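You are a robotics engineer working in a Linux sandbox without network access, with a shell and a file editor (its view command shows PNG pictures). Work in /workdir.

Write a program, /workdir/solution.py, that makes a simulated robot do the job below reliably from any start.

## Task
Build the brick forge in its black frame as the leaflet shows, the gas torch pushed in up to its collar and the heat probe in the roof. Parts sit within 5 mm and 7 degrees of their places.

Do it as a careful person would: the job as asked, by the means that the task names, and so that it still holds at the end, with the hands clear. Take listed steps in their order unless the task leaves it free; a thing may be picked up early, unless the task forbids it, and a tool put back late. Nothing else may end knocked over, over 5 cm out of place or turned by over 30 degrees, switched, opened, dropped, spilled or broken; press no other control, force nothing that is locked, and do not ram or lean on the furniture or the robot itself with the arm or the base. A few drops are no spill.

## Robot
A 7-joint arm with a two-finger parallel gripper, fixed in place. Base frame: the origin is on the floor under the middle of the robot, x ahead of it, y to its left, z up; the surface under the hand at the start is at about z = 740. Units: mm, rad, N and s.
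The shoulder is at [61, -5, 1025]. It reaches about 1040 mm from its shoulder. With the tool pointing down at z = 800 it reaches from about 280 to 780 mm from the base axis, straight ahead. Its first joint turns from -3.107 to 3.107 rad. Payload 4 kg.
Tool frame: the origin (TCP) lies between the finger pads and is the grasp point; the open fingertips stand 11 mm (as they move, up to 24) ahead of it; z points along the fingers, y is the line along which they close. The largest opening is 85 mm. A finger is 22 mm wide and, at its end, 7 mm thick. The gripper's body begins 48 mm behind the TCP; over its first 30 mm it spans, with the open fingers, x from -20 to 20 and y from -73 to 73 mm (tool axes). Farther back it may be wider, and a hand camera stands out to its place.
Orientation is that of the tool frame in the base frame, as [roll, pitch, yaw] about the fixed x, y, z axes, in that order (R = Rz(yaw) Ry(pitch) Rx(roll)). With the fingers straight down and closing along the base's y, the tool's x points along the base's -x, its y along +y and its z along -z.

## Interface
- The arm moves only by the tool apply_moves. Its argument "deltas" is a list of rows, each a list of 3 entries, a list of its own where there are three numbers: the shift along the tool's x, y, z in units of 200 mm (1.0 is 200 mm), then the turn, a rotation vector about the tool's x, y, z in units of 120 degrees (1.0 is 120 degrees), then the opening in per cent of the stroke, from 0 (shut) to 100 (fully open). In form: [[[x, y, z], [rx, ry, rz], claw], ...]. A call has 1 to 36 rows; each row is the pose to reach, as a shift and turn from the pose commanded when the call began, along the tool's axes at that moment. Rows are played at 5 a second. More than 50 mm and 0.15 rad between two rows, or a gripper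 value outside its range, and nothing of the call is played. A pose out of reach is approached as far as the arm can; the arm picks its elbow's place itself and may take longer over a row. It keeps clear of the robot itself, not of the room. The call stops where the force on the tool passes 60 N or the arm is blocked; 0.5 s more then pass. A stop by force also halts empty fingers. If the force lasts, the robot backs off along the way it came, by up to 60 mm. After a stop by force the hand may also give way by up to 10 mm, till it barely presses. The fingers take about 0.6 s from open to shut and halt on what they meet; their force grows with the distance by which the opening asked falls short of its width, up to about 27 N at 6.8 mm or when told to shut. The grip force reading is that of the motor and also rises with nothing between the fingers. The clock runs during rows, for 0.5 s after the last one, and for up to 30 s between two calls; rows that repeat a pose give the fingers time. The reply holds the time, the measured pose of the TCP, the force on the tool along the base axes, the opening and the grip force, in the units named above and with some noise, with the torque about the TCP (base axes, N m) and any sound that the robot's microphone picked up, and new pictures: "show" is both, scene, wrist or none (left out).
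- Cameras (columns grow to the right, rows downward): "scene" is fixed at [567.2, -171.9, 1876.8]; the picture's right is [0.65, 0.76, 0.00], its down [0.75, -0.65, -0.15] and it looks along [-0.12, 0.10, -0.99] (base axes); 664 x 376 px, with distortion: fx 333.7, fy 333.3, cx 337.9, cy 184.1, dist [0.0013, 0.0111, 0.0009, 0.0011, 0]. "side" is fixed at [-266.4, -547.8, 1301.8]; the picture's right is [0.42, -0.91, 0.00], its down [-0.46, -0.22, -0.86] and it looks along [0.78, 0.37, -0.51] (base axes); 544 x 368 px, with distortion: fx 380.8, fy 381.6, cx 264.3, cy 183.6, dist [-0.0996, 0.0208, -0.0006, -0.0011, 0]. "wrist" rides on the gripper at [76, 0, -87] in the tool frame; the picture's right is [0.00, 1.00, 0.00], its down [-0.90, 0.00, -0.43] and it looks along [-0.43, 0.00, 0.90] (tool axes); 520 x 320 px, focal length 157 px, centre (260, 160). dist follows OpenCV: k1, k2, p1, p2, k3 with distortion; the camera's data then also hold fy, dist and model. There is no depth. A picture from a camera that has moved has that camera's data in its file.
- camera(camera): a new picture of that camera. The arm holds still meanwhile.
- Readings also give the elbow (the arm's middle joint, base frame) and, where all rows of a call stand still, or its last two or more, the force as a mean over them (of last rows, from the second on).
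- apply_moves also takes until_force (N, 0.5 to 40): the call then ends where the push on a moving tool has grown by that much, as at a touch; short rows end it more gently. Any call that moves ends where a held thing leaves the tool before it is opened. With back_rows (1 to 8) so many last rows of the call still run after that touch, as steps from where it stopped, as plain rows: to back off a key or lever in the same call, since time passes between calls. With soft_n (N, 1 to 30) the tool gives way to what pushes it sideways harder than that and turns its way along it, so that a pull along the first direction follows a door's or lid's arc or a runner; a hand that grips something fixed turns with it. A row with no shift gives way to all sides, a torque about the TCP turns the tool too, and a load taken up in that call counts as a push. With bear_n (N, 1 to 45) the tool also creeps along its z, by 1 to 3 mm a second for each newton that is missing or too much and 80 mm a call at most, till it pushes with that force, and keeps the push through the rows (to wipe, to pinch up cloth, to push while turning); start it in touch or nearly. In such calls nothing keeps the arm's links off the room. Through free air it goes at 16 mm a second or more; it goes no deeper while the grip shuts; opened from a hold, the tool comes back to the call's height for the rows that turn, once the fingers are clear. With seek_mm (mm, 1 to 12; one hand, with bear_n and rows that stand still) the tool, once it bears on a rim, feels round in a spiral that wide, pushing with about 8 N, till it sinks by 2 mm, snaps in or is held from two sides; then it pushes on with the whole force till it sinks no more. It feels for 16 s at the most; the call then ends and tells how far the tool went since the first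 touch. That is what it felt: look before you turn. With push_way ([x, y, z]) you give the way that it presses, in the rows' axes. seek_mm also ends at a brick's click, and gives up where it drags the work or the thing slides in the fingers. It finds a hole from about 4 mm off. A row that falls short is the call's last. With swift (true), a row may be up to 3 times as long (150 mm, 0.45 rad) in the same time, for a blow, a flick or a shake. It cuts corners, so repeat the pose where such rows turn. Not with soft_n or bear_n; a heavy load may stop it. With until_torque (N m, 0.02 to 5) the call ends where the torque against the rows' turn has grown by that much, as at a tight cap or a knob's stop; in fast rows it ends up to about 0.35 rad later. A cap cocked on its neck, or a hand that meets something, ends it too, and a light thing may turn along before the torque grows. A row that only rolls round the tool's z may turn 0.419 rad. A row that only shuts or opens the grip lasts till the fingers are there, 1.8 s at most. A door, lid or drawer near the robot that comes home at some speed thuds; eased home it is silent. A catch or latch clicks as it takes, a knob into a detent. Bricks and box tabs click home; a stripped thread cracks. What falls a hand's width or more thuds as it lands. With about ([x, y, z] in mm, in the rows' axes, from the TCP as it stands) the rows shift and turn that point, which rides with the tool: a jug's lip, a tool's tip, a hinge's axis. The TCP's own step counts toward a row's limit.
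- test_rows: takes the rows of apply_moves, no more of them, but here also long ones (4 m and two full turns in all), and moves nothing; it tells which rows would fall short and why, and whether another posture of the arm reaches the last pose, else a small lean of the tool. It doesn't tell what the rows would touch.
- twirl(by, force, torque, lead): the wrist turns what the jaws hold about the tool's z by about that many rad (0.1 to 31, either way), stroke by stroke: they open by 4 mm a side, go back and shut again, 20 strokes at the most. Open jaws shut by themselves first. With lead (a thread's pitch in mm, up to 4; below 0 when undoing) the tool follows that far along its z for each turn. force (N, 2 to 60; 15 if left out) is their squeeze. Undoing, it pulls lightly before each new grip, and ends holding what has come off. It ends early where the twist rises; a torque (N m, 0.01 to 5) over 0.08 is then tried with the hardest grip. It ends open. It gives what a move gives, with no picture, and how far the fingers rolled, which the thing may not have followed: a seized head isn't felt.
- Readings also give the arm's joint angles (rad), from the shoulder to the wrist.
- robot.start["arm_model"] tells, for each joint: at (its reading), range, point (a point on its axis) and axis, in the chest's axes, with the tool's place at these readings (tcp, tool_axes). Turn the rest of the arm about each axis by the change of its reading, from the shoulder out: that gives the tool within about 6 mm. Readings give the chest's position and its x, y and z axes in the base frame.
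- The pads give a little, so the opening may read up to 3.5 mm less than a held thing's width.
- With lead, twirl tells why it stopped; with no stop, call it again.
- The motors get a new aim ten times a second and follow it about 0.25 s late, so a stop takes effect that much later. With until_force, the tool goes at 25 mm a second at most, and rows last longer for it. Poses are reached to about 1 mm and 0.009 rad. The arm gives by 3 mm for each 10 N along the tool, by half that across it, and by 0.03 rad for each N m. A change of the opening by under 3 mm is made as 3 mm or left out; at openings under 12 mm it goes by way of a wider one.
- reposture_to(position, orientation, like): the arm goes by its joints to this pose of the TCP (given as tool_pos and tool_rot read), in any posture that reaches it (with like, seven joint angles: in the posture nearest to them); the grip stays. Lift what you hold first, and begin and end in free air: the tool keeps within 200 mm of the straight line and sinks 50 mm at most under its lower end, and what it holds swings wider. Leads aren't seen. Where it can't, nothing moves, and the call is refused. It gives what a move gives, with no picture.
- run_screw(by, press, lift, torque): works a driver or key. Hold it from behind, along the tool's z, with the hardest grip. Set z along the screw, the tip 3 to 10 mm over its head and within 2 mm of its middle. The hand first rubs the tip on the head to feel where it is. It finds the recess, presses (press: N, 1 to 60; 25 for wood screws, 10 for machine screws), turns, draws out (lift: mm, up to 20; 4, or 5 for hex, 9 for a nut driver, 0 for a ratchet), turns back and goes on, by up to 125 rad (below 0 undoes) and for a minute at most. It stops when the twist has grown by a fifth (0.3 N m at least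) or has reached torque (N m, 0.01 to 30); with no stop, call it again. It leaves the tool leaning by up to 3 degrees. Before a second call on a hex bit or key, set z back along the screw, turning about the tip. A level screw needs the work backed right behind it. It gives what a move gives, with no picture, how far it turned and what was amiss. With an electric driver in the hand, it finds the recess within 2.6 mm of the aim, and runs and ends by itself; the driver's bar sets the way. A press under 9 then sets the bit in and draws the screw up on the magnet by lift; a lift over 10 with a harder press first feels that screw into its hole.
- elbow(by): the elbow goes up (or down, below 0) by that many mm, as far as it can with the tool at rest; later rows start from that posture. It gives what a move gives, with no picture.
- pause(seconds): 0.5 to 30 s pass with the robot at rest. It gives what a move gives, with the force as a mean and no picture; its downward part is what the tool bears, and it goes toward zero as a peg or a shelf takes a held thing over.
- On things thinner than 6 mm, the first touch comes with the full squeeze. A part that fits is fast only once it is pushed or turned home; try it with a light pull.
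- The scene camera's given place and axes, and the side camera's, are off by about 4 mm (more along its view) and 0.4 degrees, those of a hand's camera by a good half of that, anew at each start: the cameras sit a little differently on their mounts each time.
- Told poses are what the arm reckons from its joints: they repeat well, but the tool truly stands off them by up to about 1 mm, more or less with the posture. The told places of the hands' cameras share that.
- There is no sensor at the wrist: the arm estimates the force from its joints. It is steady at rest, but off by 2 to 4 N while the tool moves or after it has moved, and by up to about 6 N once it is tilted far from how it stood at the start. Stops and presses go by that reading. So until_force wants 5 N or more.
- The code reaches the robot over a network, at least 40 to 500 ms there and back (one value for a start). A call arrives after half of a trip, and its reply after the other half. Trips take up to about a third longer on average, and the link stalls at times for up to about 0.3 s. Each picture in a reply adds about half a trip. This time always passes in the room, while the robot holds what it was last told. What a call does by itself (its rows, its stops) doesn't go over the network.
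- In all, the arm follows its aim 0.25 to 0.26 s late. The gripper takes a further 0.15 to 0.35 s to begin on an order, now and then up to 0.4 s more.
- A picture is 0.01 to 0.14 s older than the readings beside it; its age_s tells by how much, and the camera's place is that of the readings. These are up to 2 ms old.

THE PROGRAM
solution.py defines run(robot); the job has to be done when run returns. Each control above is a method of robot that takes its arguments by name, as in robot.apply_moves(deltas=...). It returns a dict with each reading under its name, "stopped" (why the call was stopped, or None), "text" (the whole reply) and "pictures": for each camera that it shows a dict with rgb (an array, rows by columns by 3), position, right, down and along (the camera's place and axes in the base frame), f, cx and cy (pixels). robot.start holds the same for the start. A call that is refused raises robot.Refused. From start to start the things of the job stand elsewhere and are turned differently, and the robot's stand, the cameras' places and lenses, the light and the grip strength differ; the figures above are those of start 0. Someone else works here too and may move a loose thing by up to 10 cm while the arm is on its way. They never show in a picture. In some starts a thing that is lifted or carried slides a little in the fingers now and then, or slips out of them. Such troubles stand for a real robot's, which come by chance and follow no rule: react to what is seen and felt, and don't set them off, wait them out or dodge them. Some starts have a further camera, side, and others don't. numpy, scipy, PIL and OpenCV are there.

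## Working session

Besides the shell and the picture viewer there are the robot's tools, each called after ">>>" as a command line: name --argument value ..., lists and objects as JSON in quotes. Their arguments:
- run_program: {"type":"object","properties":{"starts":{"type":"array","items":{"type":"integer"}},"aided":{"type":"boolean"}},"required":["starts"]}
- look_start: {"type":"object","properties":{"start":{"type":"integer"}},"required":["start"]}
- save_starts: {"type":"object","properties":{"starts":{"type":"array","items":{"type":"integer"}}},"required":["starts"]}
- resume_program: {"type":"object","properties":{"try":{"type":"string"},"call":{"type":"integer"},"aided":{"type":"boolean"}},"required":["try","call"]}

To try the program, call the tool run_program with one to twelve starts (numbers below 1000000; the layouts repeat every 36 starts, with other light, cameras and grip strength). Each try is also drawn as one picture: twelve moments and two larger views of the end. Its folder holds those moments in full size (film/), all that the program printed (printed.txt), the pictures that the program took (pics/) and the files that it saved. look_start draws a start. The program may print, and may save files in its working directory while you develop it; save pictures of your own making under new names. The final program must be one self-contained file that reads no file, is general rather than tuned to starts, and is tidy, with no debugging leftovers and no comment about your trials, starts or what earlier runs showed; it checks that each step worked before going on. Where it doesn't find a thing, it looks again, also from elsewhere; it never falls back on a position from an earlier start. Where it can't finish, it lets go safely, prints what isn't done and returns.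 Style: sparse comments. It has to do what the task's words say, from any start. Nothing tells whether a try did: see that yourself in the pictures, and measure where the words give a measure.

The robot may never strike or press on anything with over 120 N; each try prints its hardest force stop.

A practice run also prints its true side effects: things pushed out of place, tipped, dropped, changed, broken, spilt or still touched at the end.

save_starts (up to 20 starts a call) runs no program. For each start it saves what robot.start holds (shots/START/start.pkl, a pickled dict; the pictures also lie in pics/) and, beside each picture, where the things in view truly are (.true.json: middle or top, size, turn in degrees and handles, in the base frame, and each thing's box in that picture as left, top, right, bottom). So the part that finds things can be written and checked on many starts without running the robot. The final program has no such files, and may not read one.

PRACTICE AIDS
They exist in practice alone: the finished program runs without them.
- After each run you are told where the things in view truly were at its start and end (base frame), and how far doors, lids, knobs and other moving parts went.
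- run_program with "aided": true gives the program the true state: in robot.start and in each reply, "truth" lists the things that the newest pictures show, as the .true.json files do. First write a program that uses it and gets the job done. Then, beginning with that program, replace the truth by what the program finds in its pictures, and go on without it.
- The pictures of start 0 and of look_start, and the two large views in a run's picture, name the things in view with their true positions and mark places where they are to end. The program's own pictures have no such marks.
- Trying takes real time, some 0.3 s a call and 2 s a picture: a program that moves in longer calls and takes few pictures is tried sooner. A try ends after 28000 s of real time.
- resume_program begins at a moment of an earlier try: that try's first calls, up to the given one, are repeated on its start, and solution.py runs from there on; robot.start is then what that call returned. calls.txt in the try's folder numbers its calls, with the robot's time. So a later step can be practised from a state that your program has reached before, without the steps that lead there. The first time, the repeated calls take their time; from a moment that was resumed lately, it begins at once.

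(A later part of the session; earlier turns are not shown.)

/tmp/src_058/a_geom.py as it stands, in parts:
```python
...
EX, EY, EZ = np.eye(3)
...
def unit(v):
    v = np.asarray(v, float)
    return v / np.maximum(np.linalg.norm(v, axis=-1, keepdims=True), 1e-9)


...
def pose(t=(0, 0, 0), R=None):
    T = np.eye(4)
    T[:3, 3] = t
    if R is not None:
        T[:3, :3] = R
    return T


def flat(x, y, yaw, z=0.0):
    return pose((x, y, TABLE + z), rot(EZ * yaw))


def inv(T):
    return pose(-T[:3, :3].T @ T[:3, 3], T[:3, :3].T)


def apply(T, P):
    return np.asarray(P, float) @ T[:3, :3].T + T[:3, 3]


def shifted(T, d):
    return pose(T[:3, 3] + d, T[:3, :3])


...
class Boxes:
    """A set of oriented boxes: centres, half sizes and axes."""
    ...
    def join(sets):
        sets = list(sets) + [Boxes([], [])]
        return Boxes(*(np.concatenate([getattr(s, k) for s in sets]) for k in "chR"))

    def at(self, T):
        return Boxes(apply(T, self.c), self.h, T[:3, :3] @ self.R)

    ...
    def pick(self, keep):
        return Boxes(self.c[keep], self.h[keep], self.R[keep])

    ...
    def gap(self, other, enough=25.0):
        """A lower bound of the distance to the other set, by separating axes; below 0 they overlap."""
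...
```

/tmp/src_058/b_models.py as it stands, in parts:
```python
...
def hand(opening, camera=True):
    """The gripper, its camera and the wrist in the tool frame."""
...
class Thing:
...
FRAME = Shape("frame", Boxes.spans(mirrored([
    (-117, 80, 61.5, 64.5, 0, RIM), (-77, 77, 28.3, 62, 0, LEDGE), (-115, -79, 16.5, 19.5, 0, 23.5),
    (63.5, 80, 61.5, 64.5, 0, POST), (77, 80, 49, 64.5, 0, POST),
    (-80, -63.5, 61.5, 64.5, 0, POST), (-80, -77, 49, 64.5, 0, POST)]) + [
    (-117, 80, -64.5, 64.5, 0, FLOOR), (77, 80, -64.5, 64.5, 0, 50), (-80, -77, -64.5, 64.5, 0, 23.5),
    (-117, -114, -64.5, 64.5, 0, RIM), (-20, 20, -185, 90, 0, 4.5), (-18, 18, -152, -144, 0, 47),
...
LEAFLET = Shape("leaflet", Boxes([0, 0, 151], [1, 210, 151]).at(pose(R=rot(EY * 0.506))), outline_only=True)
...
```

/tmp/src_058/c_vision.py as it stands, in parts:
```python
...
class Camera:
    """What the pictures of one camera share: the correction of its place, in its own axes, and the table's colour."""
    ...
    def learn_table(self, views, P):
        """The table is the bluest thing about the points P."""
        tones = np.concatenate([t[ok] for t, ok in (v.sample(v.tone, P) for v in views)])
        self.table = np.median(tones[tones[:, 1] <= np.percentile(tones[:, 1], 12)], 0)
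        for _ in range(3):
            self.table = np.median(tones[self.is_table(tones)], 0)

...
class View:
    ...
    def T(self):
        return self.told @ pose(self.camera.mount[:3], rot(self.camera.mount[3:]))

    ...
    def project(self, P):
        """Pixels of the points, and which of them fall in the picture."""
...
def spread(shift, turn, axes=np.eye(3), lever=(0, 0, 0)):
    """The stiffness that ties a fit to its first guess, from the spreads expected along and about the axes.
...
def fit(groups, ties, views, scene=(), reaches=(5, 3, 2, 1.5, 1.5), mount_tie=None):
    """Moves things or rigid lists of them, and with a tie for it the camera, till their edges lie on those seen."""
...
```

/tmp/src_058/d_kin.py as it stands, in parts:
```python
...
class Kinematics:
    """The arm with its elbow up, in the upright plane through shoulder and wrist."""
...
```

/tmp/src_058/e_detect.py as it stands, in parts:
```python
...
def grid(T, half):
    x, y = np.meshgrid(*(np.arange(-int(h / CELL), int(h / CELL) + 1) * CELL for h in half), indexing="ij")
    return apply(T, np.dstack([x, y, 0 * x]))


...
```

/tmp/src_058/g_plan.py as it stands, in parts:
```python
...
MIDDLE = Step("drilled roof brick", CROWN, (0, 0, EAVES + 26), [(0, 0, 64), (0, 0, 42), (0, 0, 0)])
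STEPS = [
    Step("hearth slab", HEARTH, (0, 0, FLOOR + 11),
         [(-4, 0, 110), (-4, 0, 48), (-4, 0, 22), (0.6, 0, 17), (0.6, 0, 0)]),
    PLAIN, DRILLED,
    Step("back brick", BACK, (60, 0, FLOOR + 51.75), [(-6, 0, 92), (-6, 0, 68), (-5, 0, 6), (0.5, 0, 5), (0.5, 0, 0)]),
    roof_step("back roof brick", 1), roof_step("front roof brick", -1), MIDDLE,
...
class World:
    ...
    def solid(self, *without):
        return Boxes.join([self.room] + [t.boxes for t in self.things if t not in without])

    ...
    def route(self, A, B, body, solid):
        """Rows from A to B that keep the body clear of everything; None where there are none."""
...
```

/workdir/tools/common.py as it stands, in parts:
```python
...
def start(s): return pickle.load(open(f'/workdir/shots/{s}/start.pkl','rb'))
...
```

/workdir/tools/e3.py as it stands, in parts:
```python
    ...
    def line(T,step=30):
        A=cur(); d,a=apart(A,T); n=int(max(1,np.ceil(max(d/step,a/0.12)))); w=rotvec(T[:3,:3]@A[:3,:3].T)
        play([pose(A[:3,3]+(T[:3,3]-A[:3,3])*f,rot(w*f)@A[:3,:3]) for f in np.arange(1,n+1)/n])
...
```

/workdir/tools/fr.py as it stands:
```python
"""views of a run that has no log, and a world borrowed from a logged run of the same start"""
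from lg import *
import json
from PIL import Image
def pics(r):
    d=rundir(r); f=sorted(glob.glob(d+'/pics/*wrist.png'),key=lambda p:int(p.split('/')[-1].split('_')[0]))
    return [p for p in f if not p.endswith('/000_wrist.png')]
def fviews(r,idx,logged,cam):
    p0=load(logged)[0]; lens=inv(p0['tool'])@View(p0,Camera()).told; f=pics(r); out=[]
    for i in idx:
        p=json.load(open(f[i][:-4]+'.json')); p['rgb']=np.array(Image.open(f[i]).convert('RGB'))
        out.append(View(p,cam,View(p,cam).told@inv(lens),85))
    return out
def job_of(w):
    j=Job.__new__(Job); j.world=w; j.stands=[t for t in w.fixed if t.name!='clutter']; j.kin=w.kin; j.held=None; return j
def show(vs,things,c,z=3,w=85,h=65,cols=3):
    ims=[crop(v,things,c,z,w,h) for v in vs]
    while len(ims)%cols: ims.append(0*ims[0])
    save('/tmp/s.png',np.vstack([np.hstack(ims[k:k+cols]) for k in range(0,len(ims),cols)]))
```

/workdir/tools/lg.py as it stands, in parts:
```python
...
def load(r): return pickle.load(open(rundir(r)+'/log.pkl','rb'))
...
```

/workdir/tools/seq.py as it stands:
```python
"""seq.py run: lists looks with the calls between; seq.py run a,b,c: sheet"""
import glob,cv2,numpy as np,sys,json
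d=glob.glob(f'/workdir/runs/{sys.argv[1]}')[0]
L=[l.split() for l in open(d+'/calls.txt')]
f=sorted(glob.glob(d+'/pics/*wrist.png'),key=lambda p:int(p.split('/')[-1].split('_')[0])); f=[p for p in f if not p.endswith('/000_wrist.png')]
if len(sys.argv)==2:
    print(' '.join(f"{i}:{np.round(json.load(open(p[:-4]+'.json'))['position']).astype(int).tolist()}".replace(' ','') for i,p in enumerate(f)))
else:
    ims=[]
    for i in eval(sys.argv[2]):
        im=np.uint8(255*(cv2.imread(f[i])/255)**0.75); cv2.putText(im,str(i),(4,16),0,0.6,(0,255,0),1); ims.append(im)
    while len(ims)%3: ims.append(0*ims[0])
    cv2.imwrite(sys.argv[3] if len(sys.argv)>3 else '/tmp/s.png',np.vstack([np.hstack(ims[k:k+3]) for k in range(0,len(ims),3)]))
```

```bash
cd /workdir; cat src/f_arm.py; cat src/d_kin.py; sed -n '/^def through/,/^def /p;/^def between/,/^def /p' solution.py; sed -n '/    def along/,/    def /p;/    def gap/,/    def /p' solution.py; grep -n -E "^(4[5-9][0-9]|50[0-9]|51[0-9]|52[0-9]) " runs/058_start18015/calls.txt | head -5
```

```text
# ---------------------------------------------------------------- moving

class Arm:
    def __init__(self, robot):
        self.robot, self.state = robot, robot.start
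        self.kin = Kinematics(robot.start)
        self.aim, self.rests = self.T, 0
        self.jaws = 85.0
        self.camera = Camera()
        self.lens = inv(self.T) @ View(robot.start["pictures"]["wrist"], self.camera).told

    @property
    def T(self):
        return pose(self.state["tool_pos"], Rotation.from_euler("xyz", self.state["tool_rot"]).as_matrix())

    @property
    def opening(self):
        return float(np.clip(self.state["opening"], 0, 85))

    @property
    def in_posture(self):
        q = self.kin.joints(self.T)
        return q is not None and np.abs(q - self.state["joint angles"]).max() < 0.6

    def play(self, poses, jaws=None, **options):
        """Plays the poses as rows; tells whether the arm got to the last one."""
        self.jaws = self.jaws if jaws is None else float(np.clip(jaws, 0, 85))
        for i in range(0, len(poses), 36):
            steps = [inv(self.aim) @ T for T in poses[i:i + 36]]
            rows = [[(D[:3, 3] / 200).tolist(), (rotvec(D[:3, :3]) / np.radians(120)).tolist(), self.jaws / 0.85]
                    for D in steps]
            self.state = self.robot.apply_moves(deltas=rows, **options)
            self.aim = poses[i:i + 36][-1]
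            far, angle = apart(self.aim, self.T)
            if self.state["stopped"] or far > 10 or angle > 0.06:
                self.aim, self.rests = self.T, 0
                return False
        return True

    def reckon(self):
        """A stop leaves the commanded pose unknown; the readings in free air since then tell it on average."""
        self.rests = min(self.rests + 1, 10)
        turn, shift = rotvec(self.T[:3, :3] @ self.aim[:3, :3].T), (self.T - self.aim)[:3, 3]
        self.aim = shifted(turned(self.aim, turn / self.rests), shift / self.rests)

    def cruise(self, poses, jaws=None):
        """Plays a long way in stretches, and raises the elbow again wherever it has swung out to the side."""
        for stretch in np.array_split(poses, -(-len(poses) // 12)):
            if not self.play(list(stretch), jaws):
                return False
            self.reckon()
            q, elbow = self.kin.joints(self.T), self.state["elbow"] - self.kin.shoulder
            if q is not None and abs(elbow @ heading(q[0] + np.pi / 2)) > 70:
                self.state = self.robot.elbow(by=max(0, self.kin.upper * np.cos(q[1]) - elbow[2]) + 15)
        return True

    def follow(self, poses, jaws=None, **options):
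        return self.play(through(self.aim, poses), jaws, **options)

    def grip(self, jaws):
        self.play([self.aim], jaws)

    def aimed(self, eye, z, x):
        """The tool's pose with the axes z and x that puts the camera at eye."""
        T = facing(eye, z, x)
        return shifted(T, -T[:3, :3] @ self.lens[:3, 3])

    def look(self):
        """A picture is a little older than its readings, so the arm comes to rest first."""
        self.state = self.robot.pause(seconds=0.5)
        return View(self.robot.camera(camera="wrist")["pictures"]["wrist"], self.camera, self.T, self.opening)

    def reposture(self, T):
        angles = Rotation.from_matrix(T[:3, :3]).as_euler("xyz")
        self.state = self.robot.reposture_to(position=T[:3, 3].tolist(), orientation=angles.tolist(),
                                             like=self.kin.joints(T).tolist())
        self.aim, self.rests = self.T, 0


# ---------------------------------------------------------------- the arm's reach

class Kinematics:
    """The arm with its elbow up, in the upright plane through shoulder and wrist."""

    def __init__(self, start):
        model = start["arm_model"]
        points = np.array(model["point"]) + start["chest position"]
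        self.shoulder = np.r_[points[0, :2], points[1, 2]]
        self.upper = np.linalg.norm(points[3] - points[1])
        self.fore = np.linalg.norm(points[5] - points[3])
        self.tool = np.linalg.norm(np.array(model["tcp"]) - model["point"][5])
        self.limits = np.array(model["range"])

    def joints(self, T):
        z = T[:3, 2]
        w = T[:3, 3] - self.tool * z - self.shoulder
        far = np.linalg.norm(w)
        c = (far ** 2 - self.upper ** 2 - self.fore ** 2) / (2 * self.upper * self.fore)
        if abs(c) > 1 or np.hypot(w[0], w[1]) < 150:
            return None
        q1, q4 = azimuth(w), np.arccos(c)
        q2 = np.arccos(w[2] / far) - np.arctan2(self.fore * np.sin(q4), self.upper + self.fore * c)
        left, fore = heading(q1 + np.pi / 2), np.sin(q2 + q4) * heading(q1) + np.cos(q2 + q4) * EZ
        hinge = unit(np.cross(fore, z))
        q5 = np.arctan2(-np.dot(np.cross(left, hinge), fore), np.dot(left, hinge))
        x = np.cross(z, hinge)
        q7 = np.arctan2(-np.dot(np.cross(x, T[:3, 0]), z), np.dot(x, T[:3, 0]))
        return np.array([q1, q2, 0, q4, q5, np.arccos(np.clip(np.dot(fore, z), -1, 1)), q7])

    def pose(self, q):
        out, left = heading(q[0]), heading(q[0] + np.pi / 2)
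        upper, fore = (np.sin(a) * out + np.cos(a) * EZ for a in (q[1], q[1] + q[3]))
        hinge = rot(-fore * q[4]) @ left
        z = rot(hinge * q[5]) @ fore
        x = rot(-z * q[6]) @ np.cross(z, hinge)
        return facing(self.shoulder + self.upper * upper + self.fore * fore + self.tool * z, z, x)

    def ease(self, T):
        """How far, in rad, the pose keeps from joint limits and from stretched postures; below 0 it is out of reach."""
        q = self.joints(T)
        if q is None:
            return -1.0
        return min((q - self.limits[:, 0]).min() - 0.1, (self.limits[:, 1] - q).min() - 0.1,
                   q[3] - 0.25, q[5] - 0.2, 2.2 - abs(q[4]))

    def within(self, T):
        """The pose, drawn toward the shoulder as far as the arm's length demands."""
        w = T[:3, 3] - self.tool * T[:3, 2] - self.shoulder
        allowed = np.sqrt(max(((self.upper + self.fore) * 0.989) ** 2 - w[2] ** 2, 0))
        return shifted(T, -heading(azimuth(w)) * max(0, np.hypot(w[0], w[1]) - allowed))

    def sweep(self, A, B):
        """Rows from A to B along which the joints turn evenly."""
        qa, qb = self.joints(A), self.joints(B)
        if qa is None or qb is None or (apart(A, B)[0] < 90 and apart(A, B)[1] < 0.4):
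            return between(A, B)
        shares = np.linspace(0, 1, 41)
        fine = [self.pose(qa + (qb - qa) * f) for f in shares]
        s = np.cumsum([0] + [max(np.divide(apart(a, b), (44, 0.13))) for a, b in zip(fine, fine[1:])])
        n = int(np.ceil(s[-1]))
        return [self.pose(qa + (qb - qa) * f) for f in np.interp(np.arange(1, n + 1) / n * s[-1], s, shares)]
def between(A, B, step=35.0, turn=0.12):
    far, angle = apart(A, B)
    n = max(1, int(np.ceil(max(far / step, angle / turn))))
    w = rotvec(B[:3, :3] @ A[:3, :3].T)
    return [shifted(turned(A, w * f), (B[:3, 3] - A[:3, 3]) * f) for f in np.arange(1, n + 1) / n]


def through(A, poses, step=35.0):
def through(A, poses, step=35.0):
    return [T for a, b in zip([A, *poses], poses) for T in between(a, b, step)]


class Boxes:
    """A set of oriented boxes: centres, half sizes and axes."""

    def __init__(self, c, h, R=None):
        self.c = np.asarray(c, float).reshape(-1, 3)
        self.h = np.asarray(h, float).reshape(-1, 3)
        self.R = np.tile(np.eye(3), (len(self.c), 1, 1)) if R is None else np.asarray(R, float).reshape(-1, 3, 3)

    @staticmethod
    def spans(rows):
        s = np.asarray(rows, float).reshape(-1, 3, 2)
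        return Boxes(s.mean(2), np.abs(s[..., 1] - s[..., 0]) / 2)

    @staticmethod
    def join(sets):
        sets = list(sets) + [Boxes([], [])]
        return Boxes(*(np.concatenate([getattr(s, k) for s in sets]) for k in "chR"))

    def at(self, T):
        return Boxes(apply(T, self.c), self.h, T[:3, :3] @ self.R)

    def along(self, poses):
        return Boxes.join(self.at(T) for T in poses)

    def grown(self, d):
        return Boxes(self.c, np.maximum(self.h + d, 0.01), self.R)

    def pick(self, keep):
        return Boxes(self.c[keep], self.h[keep], self.R[keep])

    def corners(self):
        signs = np.array(list(itertools.product((-1, 1), repeat=3)))
        return self.c[:, None] + (signs * self.h[:, None]) @ self.R.transpose(0, 2, 1)

    def distance(self, P):
        local = (np.asarray(P, float).reshape(-1, 3) - self.c[:, None]) @ self.R
        return np.linalg.norm(np.maximum(np.abs(local) - self.h[:, None], 0), axis=2).min(0, initial=1e9)

    def entry(self, eye, P):
        """How far along the way from the eye to each point, as a share of it, the first box begins."""
        o = (eye - self.c[:, None]) @ self.R
        d = (P - eye) @ self.R
        d = np.where(np.abs(d) < 1e-9, 1e-9, d)
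        a, b = (-self.h[:, None] - o) / d, (self.h[:, None] - o) / d
        enter, leave = np.minimum(a, b).max(2), np.maximum(a, b).min(2)
        return np.where((enter < leave) & (leave > 0), enter, np.inf).min(0, initial=np.inf)

    def hide(self, eye, P):
        return self.entry(eye, P) < 1

    def gap(self, other, enough=25.0):
        """A lower bound of the distance to the other set, by separating axes; below 0 they overlap."""
        d = other.c[None] - self.c[:, None]
        reach = np.einsum("nij,nj->ni", np.abs(self.R), self.h)[:, None] \
            + np.einsum("nij,nj->ni", np.abs(other.R), other.h)[None]
        i, j = np.nonzero((np.abs(d) - reach).max(2) < enough)
        if not len(i):
            return enough
        A, B = self.R[i].transpose(0, 2, 1), other.R[j].transpose(0, 2, 1)
        cross = np.cross(A[:, :, None], B[:, None]).reshape(-1, 9, 3)
        size = np.linalg.norm(cross, axis=2, keepdims=True)
        axes = np.concatenate([A, B, np.where(size > 1e-3, cross / np.maximum(size, 1e-3), A[:, :1])], 1)
        span = np.abs(axes @ self.R[i]) @ self.h[i][..., None] + np.abs(axes @ other.R[j]) @ other.h[j][..., None]
        return min(enough, (np.abs(axes @ d[i, j][..., None]) - span).max(1).min())


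def box_edges(boxes, step=4.0):
    def along(self, poses):
        return Boxes.join(self.at(T) for T in poses)

    def grown(self, d):
    def gap(self, other, enough=25.0):
        """A lower bound of the distance to the other set, by separating axes; below 0 they overlap."""
        d = other.c[None] - self.c[:, None]
        reach = np.einsum("nij,nj->ni", np.abs(self.R), self.h)[:, None] \
            + np.einsum("nij,nj->ni", np.abs(other.R), other.h)[None]
        i, j = np.nonzero((np.abs(d) - reach).max(2) < enough)
        if not len(i):
            return enough
        A, B = self.R[i].transpose(0, 2, 1), other.R[j].transpose(0, 2, 1)
        cross = np.cross(A[:, :, None], B[:, None]).reshape(-1, 9, 3)
        size = np.linalg.norm(cross, axis=2, keepdims=True)
        axes = np.concatenate([A, B, np.where(size > 1e-3, cross / np.maximum(size, 1e-3), A[:, :1])], 1)
        span = np.abs(axes @ self.R[i]) @ self.h[i][..., None] + np.abs(axes @ other.R[j]) @ other.h[j][..., None]
        return min(enough, (np.abs(axes @ d[i, j][..., None]) - span).max(1).min())


def box_edges(boxes, step=4.0):
    """Points along the convex edges of a union of boxes, with their direction and the normals of both faces."""
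    rows = []
    for c, h, R in zip(boxes.c, boxes.h, boxes.R):
        for k in range(3):
            i, j = (k + 1) % 3, (k + 2) % 3
            n = int(2 * (h[k] - 1.5) / step)
            for si, sj, s in itertools.product((-1, 1), (-1, 1), (np.arange(n + 1) - n / 2) * step):
                if h[k] >= 3:
                    p = c + R[:, k] * s + si * h[i] * R[:, i] + sj * h[j] * R[:, j]
                    rows.append([p, R[:, k], si * R[:, i], sj * R[:, j]])
    P, D, N1, N2 = np.array(rows).transpose(1, 0, 2)
    convex = (boxes.distance(P + 0.6 * N1 - 0.3 * N2) > 0) & (boxes.distance(P + 0.6 * N2 - 0.3 * N1) > 0)
    return P[convex], D[convex], N1[convex], N2[convex]


# ---------------------------------------------------------------- shapes

class Shape:
    """A rigid shape made of boxes, or one turned about its x axis and given as (x, radius) pairs."""

    def __init__(self, name, boxes=None, profile=None, colour=None, marks=(), rests=(), outline_only=False):
450:450 818.4 s apply_moves
451:451 821.2 s apply_moves
452:452 822.3 s elbow
453:453 825.3 s apply_moves
454:454 826.9 s elbow
```

```bash
cd /workdir/tools; python3 - 058_start18015 "list(range(106,121))" < seq.py; python3 - <<'E'
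L=[l.split() for l in open('/workdir/runs/058_start18015/calls.txt')]
k=0
for l in L:
    if l[3]=='camera': 
        if 104<=k<=121: print('   -> view',k,l[:2])
        k+=1
    elif 105<=k<=121: print(l[0],l[1],l[3],end=' | ')
E
ls /workdir/runs/058_start18015/film
```

```text
   -> view 104 ['436', '769.1']
437 772.0 apply_moves | 438 773.1 pause |    -> view 105 ['439', '773.2']
440 791.7 apply_moves | 441 793.9 apply_moves | 442 795.0 pause |    -> view 106 ['443', '795.1']
444 801.0 apply_moves | 445 807.3 apply_moves | 446 809.5 apply_moves | 447 811.7 apply_moves | 448 812.8 pause |    -> view 107 ['449', '812.9']
450 818.4 apply_moves | 451 821.2 apply_moves | 452 822.3 elbow | 453 825.3 apply_moves | 454 826.9 elbow | 455 828.0 pause |    -> view 108 ['456', '828.1']
457 829.7 apply_moves | 458 831.5 apply_moves | 459 832.6 apply_moves | 460 834.7 apply_moves | 461 839.3 apply_moves | 462 842.1 apply_moves | 463 844.8 apply_moves | 464 846.2 elbow | 465 847.3 pause |    -> view 109 ['466', '847.4']
467 851.2 apply_moves | 468 853.6 apply_moves | 469 855.5 apply_moves | 470 856.6 pause |    -> view 110 ['471', '856.6']
472 859.3 apply_moves | 473 860.4 pause |    -> view 111 ['474', '860.5']
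475 863.9 apply_moves | 476 866.6 apply_moves | 477 869.5 apply_moves | 478 872.3 apply_moves | 479 876.1 apply_moves | 480 877.2 pause |    -> view 112 ['481', '877.3']
482 880.0 apply_moves | 483 881.1 pause |    -> view 113 ['484', '881.2']
485 882.6 apply_moves | 486 884.0 apply_moves | 487 885.1 pause |    -> view 114 ['488', '885.2']
489 889.7 apply_moves | 490 892.6 apply_moves | 491 895.5 apply_moves | 492 897.1 elbow | 493 900.0 apply_moves | 494 901.1 pause |    -> view 115 ['495', '901.2']
496 904.8 apply_moves | 497 907.2 apply_moves | 498 909.2 apply_moves | 499 910.3 pause |    -> view 116 ['500', '910.4']
501 912.9 apply_moves | 502 914.0 pause |    -> view 117 ['503', '914.1']
504 917.2 apply_moves | 505 919.8 apply_moves | 506 923.6 apply_moves | 507 924.7 pause |    -> view 118 ['508', '924.9']
509 927.5 apply_moves | 510 928.6 pause |    -> view 119 ['511', '928.7']
512 930.0 apply_moves | 513 931.4 apply_moves | 514 932.5 pause |    -> view 120 ['515', '932.6']
516 935.2 apply_moves | 517 937.6 apply_moves | 518 938.7 pause |    -> view 121 ['519', '938.8']
00_0s.png
01_61s.png
02_96s.png
03_136s.png
04_196s.png
05_284s.png
06_351s.png
07_491s.png
08_677s.png
09_880s.png
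10_977s.png
11_1114s.png
```

```bash
cd /workdir/tools; cat > /tmp/rt.py <<'E'
from fr import *
r='058_start18015'
cam=Camera()
idx=list(range(105,121))
V=dict(zip(idx,fviews(r,idx,'051_start3610',cam)))
st=pickle.load(open(sorted(glob.glob('/workdir/shots/*/start.pkl'))[0],'rb'))
kin=Kinematics(st); print(kin.shoulder)
F=flat(525.5,210.3,0)
w=World(kin,flat(550,200,0),np.array([330,700.]))
w.frame=Thing(FRAME,F); w.placed={s:Thing(s.shape,F@s.T) for s in STEPS[:9]}
w.fixed=[Thing(LEAFLET,flat(816-73,256,0))]
top=Boxes.join([w.placed[MIDDLE].boxes,w.placed[STEPS[8]].boxes])
for a,b,op in ((105,106,85),(106,107,60),(107,108,40),(108,109,85),(111,112,32),(114,115,85),(117,118,32)):
    A,B=V[a].tool,V[b].tool
    body=hand(op)
    print(a,b,np.round(A[:3,3]),np.round(A[:3,2],2),np.round(A[:3,0],2),np.round(B[:3,3]),np.round(B[:3,2],2),np.round(B[:3,0],2))
    rows=w.route(A,B,body,w.solid())
    if rows is None: print(' none'); continue
    print('  ',len(rows),[ (np.round(T[:3,3]).astype(int).tolist(),round(body.at(T).gap(top,80))) for T in rows if body.at(T).gap(top,80)<60])
E
python3 - < /tmp/rt.py
```

```text
[6.0000e+01 1.0000e-01 1.0247e+03]
105 106 [ 472. -259. 1030.] [ 0.35 -0.21 -0.91] [ 0.77 -0.49  0.41] [686.  99. 869.] [-0.06  0.73 -0.68] [-0.21 -0.68 -0.7 ]
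   17 []
106 107 [686.  99. 869.] [-0.06  0.73 -0.68] [-0.21 -0.68 -0.7 ] [676. 204. 874.] [-0.06  0.73 -0.68] [-0.22 -0.68 -0.7 ]
   6 []
107 108 [676. 204. 874.] [-0.06  0.73 -0.68] [-0.22 -0.68 -0.7 ] [534. 440. 890.] [ 0.01  0.7  -0.71] [0.02 0.71 0.7 ]
   31 [([654, 284, 906], 54), ([649, 294, 907], 53), ([645, 305, 907], 53), ([640, 315, 907], 52), ([635, 325, 907], 52), ([629, 335, 907], 52), ([624, 344, 907], 46), ([618, 353, 907], 39), ([612, 362, 906], 39), ([606, 371, 906], 42), ([600, 379, 906], 44), ([593, 387, 905], 47), ([586, 395, 905], 50), ([579, 402, 904], 54), ([572, 410, 903], 60)]
108 109 [534. 440. 890.] [ 0.01  0.7  -0.71] [0.02 0.71 0.7 ] [533. 444. 869.] [ 0.    0.12 -0.99] [-0.02 -0.99 -0.12]
   30 []
111 112 [533. 450. 925.] [-0.    0.12 -0.99] [ 0.01 -0.99 -0.12] [416. 253. 870.] [ 0.12  0.   -0.99] [-0.99  0.   -0.12]
   41 [([495, 364, 917], 56), ([492, 359, 916], 56), ([488, 353, 915], 55), ([485, 348, 914], 51), ([482, 342, 914], 49), ([478, 337, 913], 49), ([475, 331, 912], 46), ([471, 326, 912], 43), ([467, 320, 911], 39), ([463, 315, 910], 39), ([460, 309, 909], 37), ([455, 304, 908], 36), ([451, 298, 907], 37), ([447, 292, 906], 37), ([443, 287, 906], 39), ([439, 281, 905], 42), ([434, 276, 904], 46), ([430, 270, 903], 51), ([425, 265, 902], 57)]
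114 115 [416. 252. 887.] [ 0.15 -0.   -0.99] [-0.99  0.   -0.15] [640. -53. 869.] [-0.01 -0.12 -0.99] [-0.06 -0.99  0.12]
   45 [([450, 234, 955], 50), ([458, 228, 955], 41), ([466, 223, 955], 39), ([474, 217, 956], 38), ([482, 211, 956], 37), ([490, 205, 956], 37), ([498, 198, 957], 37), ([506, 192, 957], 37), ([513, 185, 957], 38), ([521, 178, 957], 32), ([528, 170, 958], 31), ([535, 163, 958], 30), ([542, 155, 958], 29), ([549, 147, 958], 28), ([556, 138, 958], 28), ([562, 130, 958], 29), ([568, 121, 958], 38), ([574, 112, 958], 44), ([580, 103, 958], 53), ([586, 94, 957], 54), ([591, 84, 957], 53)]
117 118 [640. -58. 925.] [-0.01 -0.12 -0.99] [-0.07 -0.99  0.12] [416. 170. 869.] [ 0.12  0.   -0.99] [ 0.99 -0.    0.12]
   20 [([560, 76, 953], 58), ([543, 94, 953], 41), ([523, 110, 953], 41), ([503, 126, 952], 40), ([482, 139, 951], 39), ([461, 151, 949], 35), ([439, 162, 947], 44), ([416, 170, 869], 44)]
```

```bash
cd /workdir/tools; cat >> /tmp/rt.py <<'E'
print()
A=V[108].tool
held=hand(40)
for z in range(890,770,-10):
    T=shifted(A,(z-A[2,3])*EZ)
    k=np.argmin([held.at(T).pick([i]).gap(top,200) for i in range(len(held.c))])
    print(z,round(held.at(T).gap(top,80),1),k,held.c[k],held.h[k])
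print(V[110].tool[:3,3],V[107].tool[:3,3])
E
python3 - < /tmp/rt.py | tail -14
```

```text
890 74.9 16 [   0.     0.  -237.5] [47.  47.  92.5]
880 67.8 16 [   0.     0.  -237.5] [47.  47.  92.5]
870 60.8 16 [   0.     0.  -237.5] [47.  47.  92.5]
860 53.8 16 [   0.     0.  -237.5] [47.  47.  92.5]
850 46.7 16 [   0.     0.  -237.5] [47.  47.  92.5]
840 39.7 16 [   0.     0.  -237.5] [47.  47.  92.5]
830 32.7 16 [   0.     0.  -237.5] [47.  47.  92.5]
820 25.7 16 [   0.     0.  -237.5] [47.  47.  92.5]
810 18.6 16 [   0.     0.  -237.5] [47.  47.  92.5]
800 11.6 16 [   0.     0.  -237.5] [47.  47.  92.5]
790 4.6 16 [   0.     0.  -237.5] [47.  47.  92.5]
780 -2.5 16 [   0.     0.  -237.5] [47.  47.  92.5]
[533.09688991 450.48251689 824.67431517] [676.43253481 203.75548162 874.01284547]
```

```bash
cd /workdir/tools; cat > /tmp/wr.py <<'E'
from fr import *
ims=[]
fs=sorted(glob.glob('/workdir/shots/*/start.pkl'))
n=0
for f in fs:
    st=pickle.load(open(f,'rb'))
    if 'side' not in st['pictures']: continue
    T=pose(st["tool_pos"], Rotation.from_euler("xyz", st["tool_rot"]).as_matrix())
    v=View(st['pictures']['side'],Camera())
    uv,ok=v.project(apply(T,np.array([[0,0,0.],[0,0,-330]])))
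    if not ok.all(): continue
    c=uv.mean(0); z=4; W,H=60,75
    im=cv2.getRectSubPix(np.uint8(255*(v.rgb/255)**0.8),(2*W,2*H),tuple(map(float,c)))
    im=cv2.resize(im,None,fx=z,fy=z,interpolation=cv2.INTER_CUBIC)[...,::-1].copy()
    eye=v.T[:3,3]
    for back in range(100,361,20):
        p=apply(T,np.array([0,0,-back*1.]))
        s=unit(np.cross(T[:3,2],p-eye))
        for rad,col in ((47,(0,255,0)),(60,(0,0,255))):
            for sg in (1,-1):
                q=(v.project(p+sg*rad*s)[0]-c+[W,H])*z-0.5
                cv2.circle(im,tuple(np.int32(q)),2,col,-1)
        q=(v.project(p)[0]-c+[W,H])*z
        if back%40==20: cv2.putText(im,str(back),tuple(np.int32(q)),0,0.35,(0,255,255),1)
    ims.append(im); n+=1
    if n==6: break
print(n,Kinematics(st).tool)
while len(ims)%3: ims.append(0*ims[0])
cv2.imwrite('/tmp/s.png',np.vstack([np.hstack(ims[k:k+3]) for k in range(0,len(ims),3)]))
E
python3 - < /tmp/wr.py
```

```text
1 309.50003231017604
```

View /tmp/s.png

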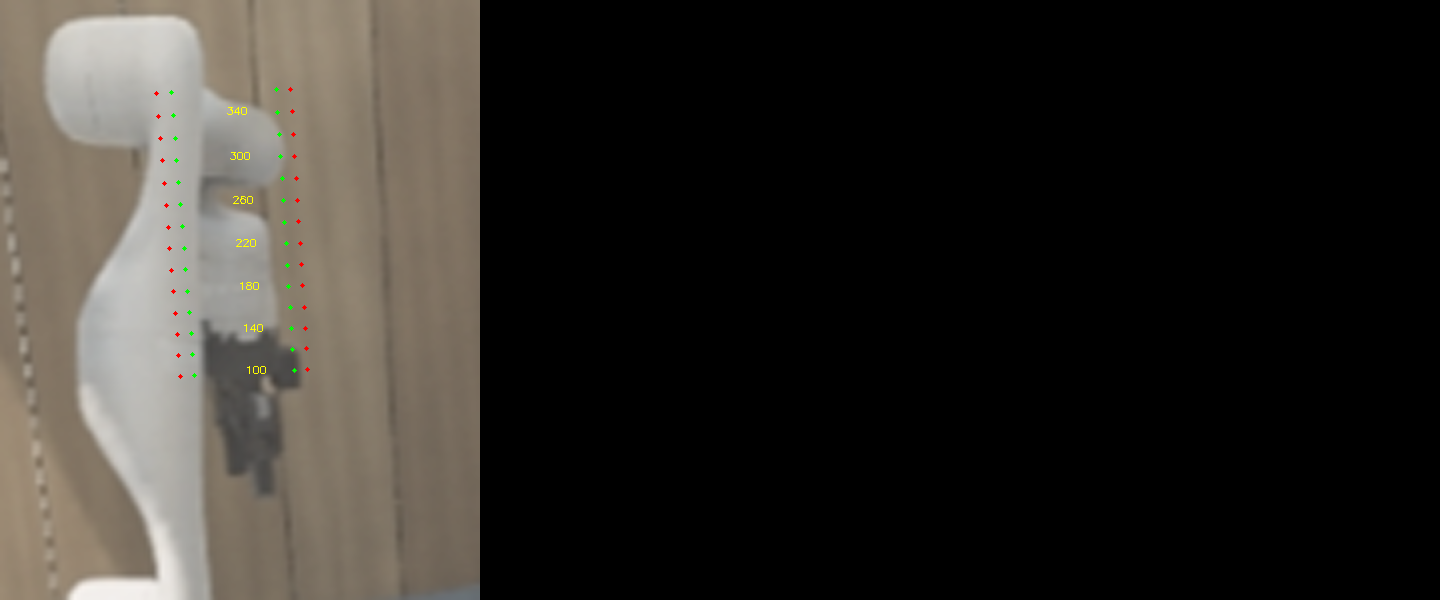

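```bash
cd /workdir/tools; cat > /tmp/cr2.py <<'E'
from fr import *
r='058_start18015'
cam=Camera()
idx=[107,112,113,114,115,116,118,120,137,138,139]
V=dict(zip(idx,fviews(r,idx,'051_start3610',cam)))
V2=fviews(r,[102,104],'051_start3610',cam)
cam.learn_table(V2,grid(flat(550,100,0),(300,300))[::3,::3])
F=flat(525.5,210.3,0)
ims=[]
for i in [107,112,113,114,115,116]:
    fr=Thing(FRAME,F); P={s:Thing(s.shape,F@s.T) for s in STEPS[:9]}; things=[fr,*P.values()]; v=V[i]
    grp=[t for t in things if t not in (P[MIDDLE],P[STEPS[8]])]
    fit([grp],[spread((3,3,2),(0.005,0.005,0.01))],[v],things,(6,4,3,2,1.5))
    T0=P[STEPS[4]].T@inv(STEPS[4].T)
    c=v.project(apply(T0@MIDDLE.T,np.array([-26,0,0.]) if i!=107 else np.array([26,30,26.])))[0]; c=np.clip(c,[80,55],[440,265]); z=4;W,H=80,55
    im=cv2.getRectSubPix(np.uint8(255*(v.rgb/255)**0.7),(2*W+1,2*H+1),tuple(map(float,c)))
    im=cv2.resize(im,None,fx=z,fy=z,interpolation=cv2.INTER_CUBIC)[...,::-1].copy()
    for dy,col in ((1,(0,255,0)),(-7,(0,0,255))):
        T=shifted(T0@MIDDLE.T,T0[:3,1]*dy)
        for sy in (1,-1):
            for a,b in (((-26,-26),(-26,26)),((-26,26),(26,26)),((26,26),(26,-26))):
                for f in np.linspace(0,1,9):
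                    x,zz=np.array(a)*(1-f)+np.array(b)*f
                    q=(v.project(apply(T,np.array([x,60.5*sy,zz])))[0]-c+[W,H]+0.5)*z-0.5
                    if np.abs(q).max()<2000: cv2.circle(im,tuple(np.int32(q)),1,col,-1)
    cv2.putText(im,str(i),(4,16),0,0.6,(0,255,255),1); ims.append(im)
cv2.imwrite('/tmp/s.png',np.vstack([np.hstack(ims[k:k+3]) for k in range(0,len(ims),3)]))
E
python3 - < /tmp/cr2.py
```

```text
(no output)
```

View /tmp/s.png

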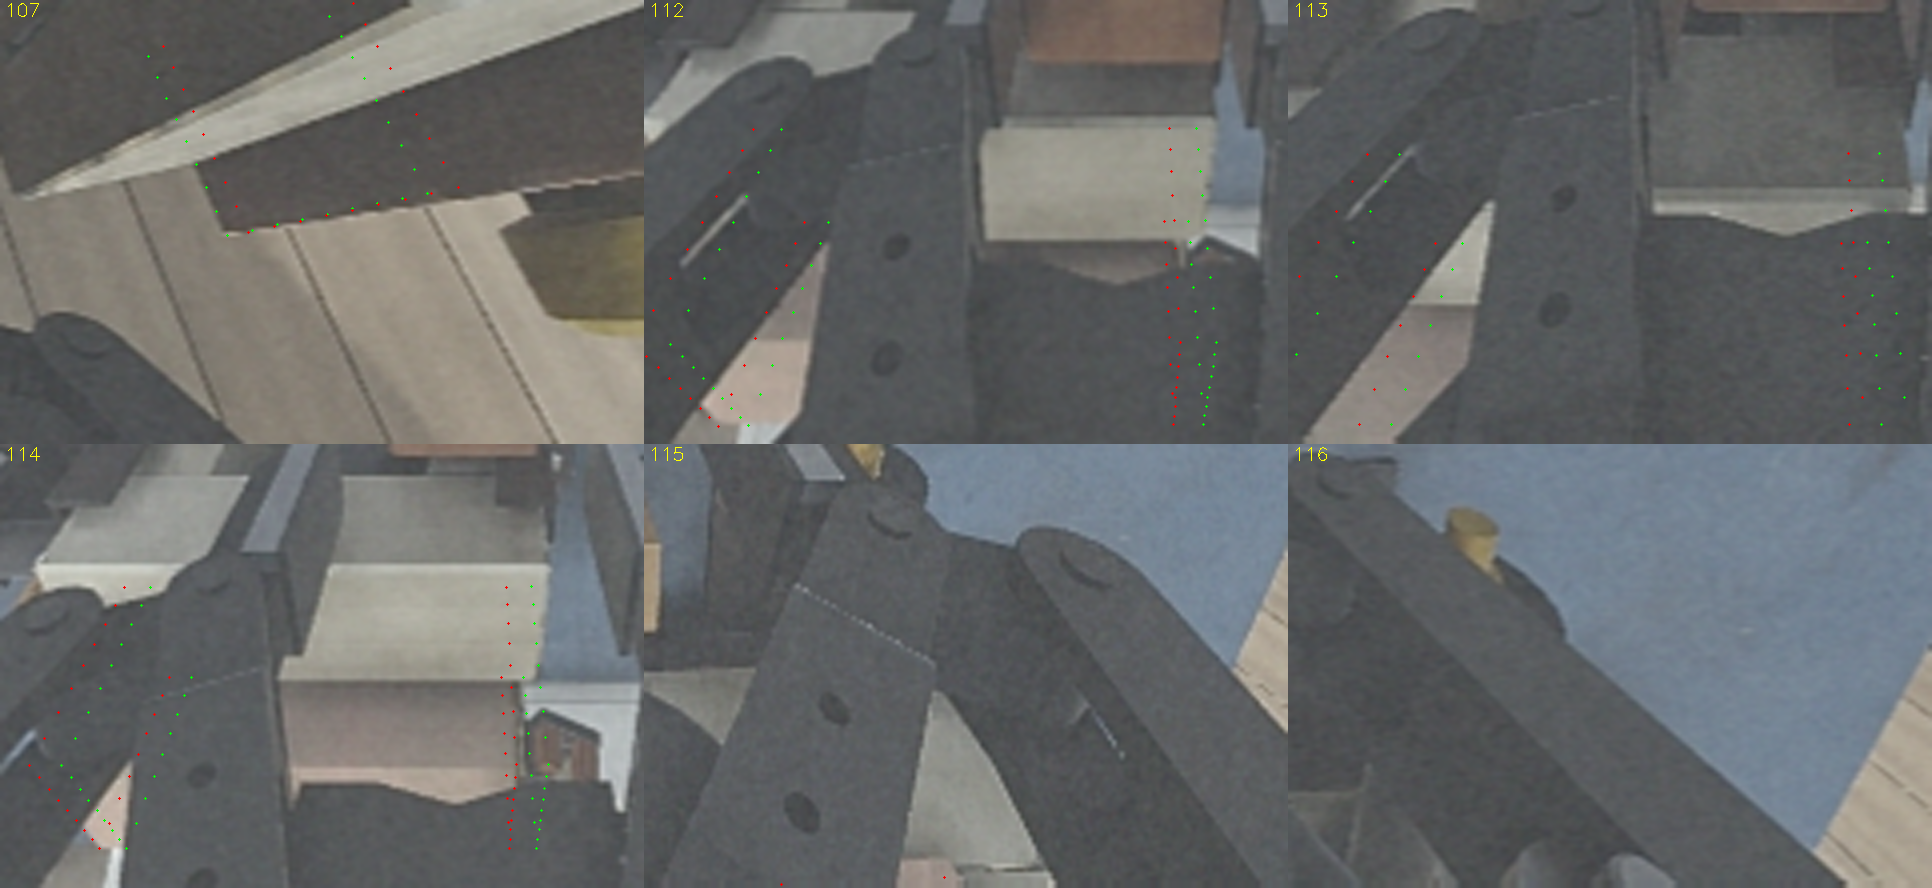

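```bash
cd /workdir/tools; cat > /tmp/wr.py <<'E'
from fr import *
ims=[]
fs=sorted(glob.glob('/workdir/shots/*/start.pkl'))
print(len(fs))
cands=[]
for f in fs:
    st=pickle.load(open(f,'rb'))
    T=pose(st["tool_pos"], Rotation.from_euler("xyz", st["tool_rot"]).as_matrix())
    for camn in ('side','scene'):
        if camn not in st['pictures']: continue
        v=View(st['pictures'][camn],Camera())
        uv,ok=v.project(apply(T,np.array([[0,0,-60.],[0,0,-230]])))
        if not ok.all(): continue
        d=unit(apply(inv(T),v.T[:3,3])-[0,0,-170])
        cands.append((abs(d[2]),f,camn,T,v,d))
cands.sort(key=lambda c:c[0])
print([(c[1].split('/')[-2],c[2],np.round(c[5],2).tolist()) for c in cands])
for _,f,camn,T,v,d in cands[:12]:
    c=v.project(apply(T,np.array([0,0,-170.])))[0]; z=4; W,H=55,60
    im=cv2.getRectSubPix(np.uint8(255*(v.rgb/255)**0.9),(2*W+1,2*H+1),tuple(map(float,c)))
    im=cv2.resize(im,None,fx=z,fy=z,interpolation=cv2.INTER_CUBIC)[...,::-1].copy()
    P=lambda p: tuple(np.int32((v.project(apply(T,np.array(p,float)))[0]-c+[W,H]+0.5)*z-0.5))
    for zz in (-145,-205):
        cv2.line(im,P((0,0,zz)),P((85,0,zz)),(0,0,255),1); cv2.line(im,P((0,0,zz)),P((0,47,zz)),(0,255,0),1); cv2.line(im,P((0,0,zz)),P((-47,0,zz)),(255,0,0),1)
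    cv2.putText(im,f.split('/')[-2]+camn,(4,16),0,0.6,(0,255,255),1)
    ims.append(im)
while len(ims)%4: ims.append(0*ims[0])
cv2.imwrite('/tmp/s.png',np.vstack([np.hstack(ims[k:k+4]) for k in range(0,len(ims),4)]))
E
python3 - < /tmp/wr.py
```

```text
39
[('34', 'side', [0.55, -0.84, 0.02]), ('32', 'side', [0.41, -0.91, 0.03]), ('8', 'side', [0.44, -0.9, 0.04]), ('16', 'side', [0.27, -0.96, -0.08]), ('24', 'side', [0.48, -0.86, -0.16]), ('7221', 'side', [0.25, -0.95, -0.18]), ('7', 'side', [-0.05, -0.98, -0.19]), ('14', 'side', [0.4, -0.89, -0.21]), ('16', 'scene', [0.14, -0.68, -0.72]), ('17', 'scene', [0.1, -0.68, -0.73]), ('14', 'scene', [0.28, 0.62, -0.73]), ('25', 'scene', [0.21, 0.59, -0.78]), ('10', 'scene', [0.29, -0.55, -0.78]), ('27', 'scene', [0.14, -0.6, -0.79]), ('15', 'scene', [0.26, 0.54, -0.8]), ('13', 'scene', [0.19, -0.55, -0.81]), ('4', 'scene', [0.19, -0.55, -0.81]), ('31', 'scene', [0.06, -0.58, -0.81]), ('20', 'scene', [0.44, 0.38, -0.82]), ('32', 'scene', [-0.46, -0.35, -0.82]), ('26', 'scene', [0.35, 0.45, -0.82]), ('11', 'scene', [-0.46, -0.32, -0.83]), ('24', 'scene', [0.29, 0.45, -0.84]), ('22', 'scene', [0.4, 0.35, -0.85]), ('7', 'scene', [0.5, 0.14, -0.86]), ('5', 'scene', [-0.09, 0.5, -0.86]), ('186', 'scene', [-0.21, -0.45, -0.87]), ('2', 'scene', [0.33, -0.36, -0.87]), ('29', 'scene', [0.28, 0.38, -0.88]), ('23', 'scene', [-0.11, -0.44, -0.89]), ('33', 'scene', [-0.17, -0.42, -0.89]), ('6', 'scene', [-0.21, -0.39, -0.89]), ('21', 'scene', [-0.31, -0.31, -0.9]), ('7218', 'scene', [-0.36, -0.19, -0.91]), ('30', 'scene', [-0.32, -0.23, -0.92]), ('1', 'scene', [0.36, -0.11, -0.93]), ('12', 'scene', [-0.1, 0.36, -0.93]), ('9', 'scene', [-0.02, -0.37, -0.93]), ('35', 'scene', [0.24, 0.27, -0.93]), ('7221', 'scene', [-0.01, -0.32, -0.95]), ('0',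 'scene', [-0.2, -0.12, -0.97]), ('28', 'scene', [0.07, -0.16, -0.98]), ('18', 'scene', [-0.09, -0.15, -0.98]), ('19', 'scene', [0.05, -0.15, -0.99])]
```

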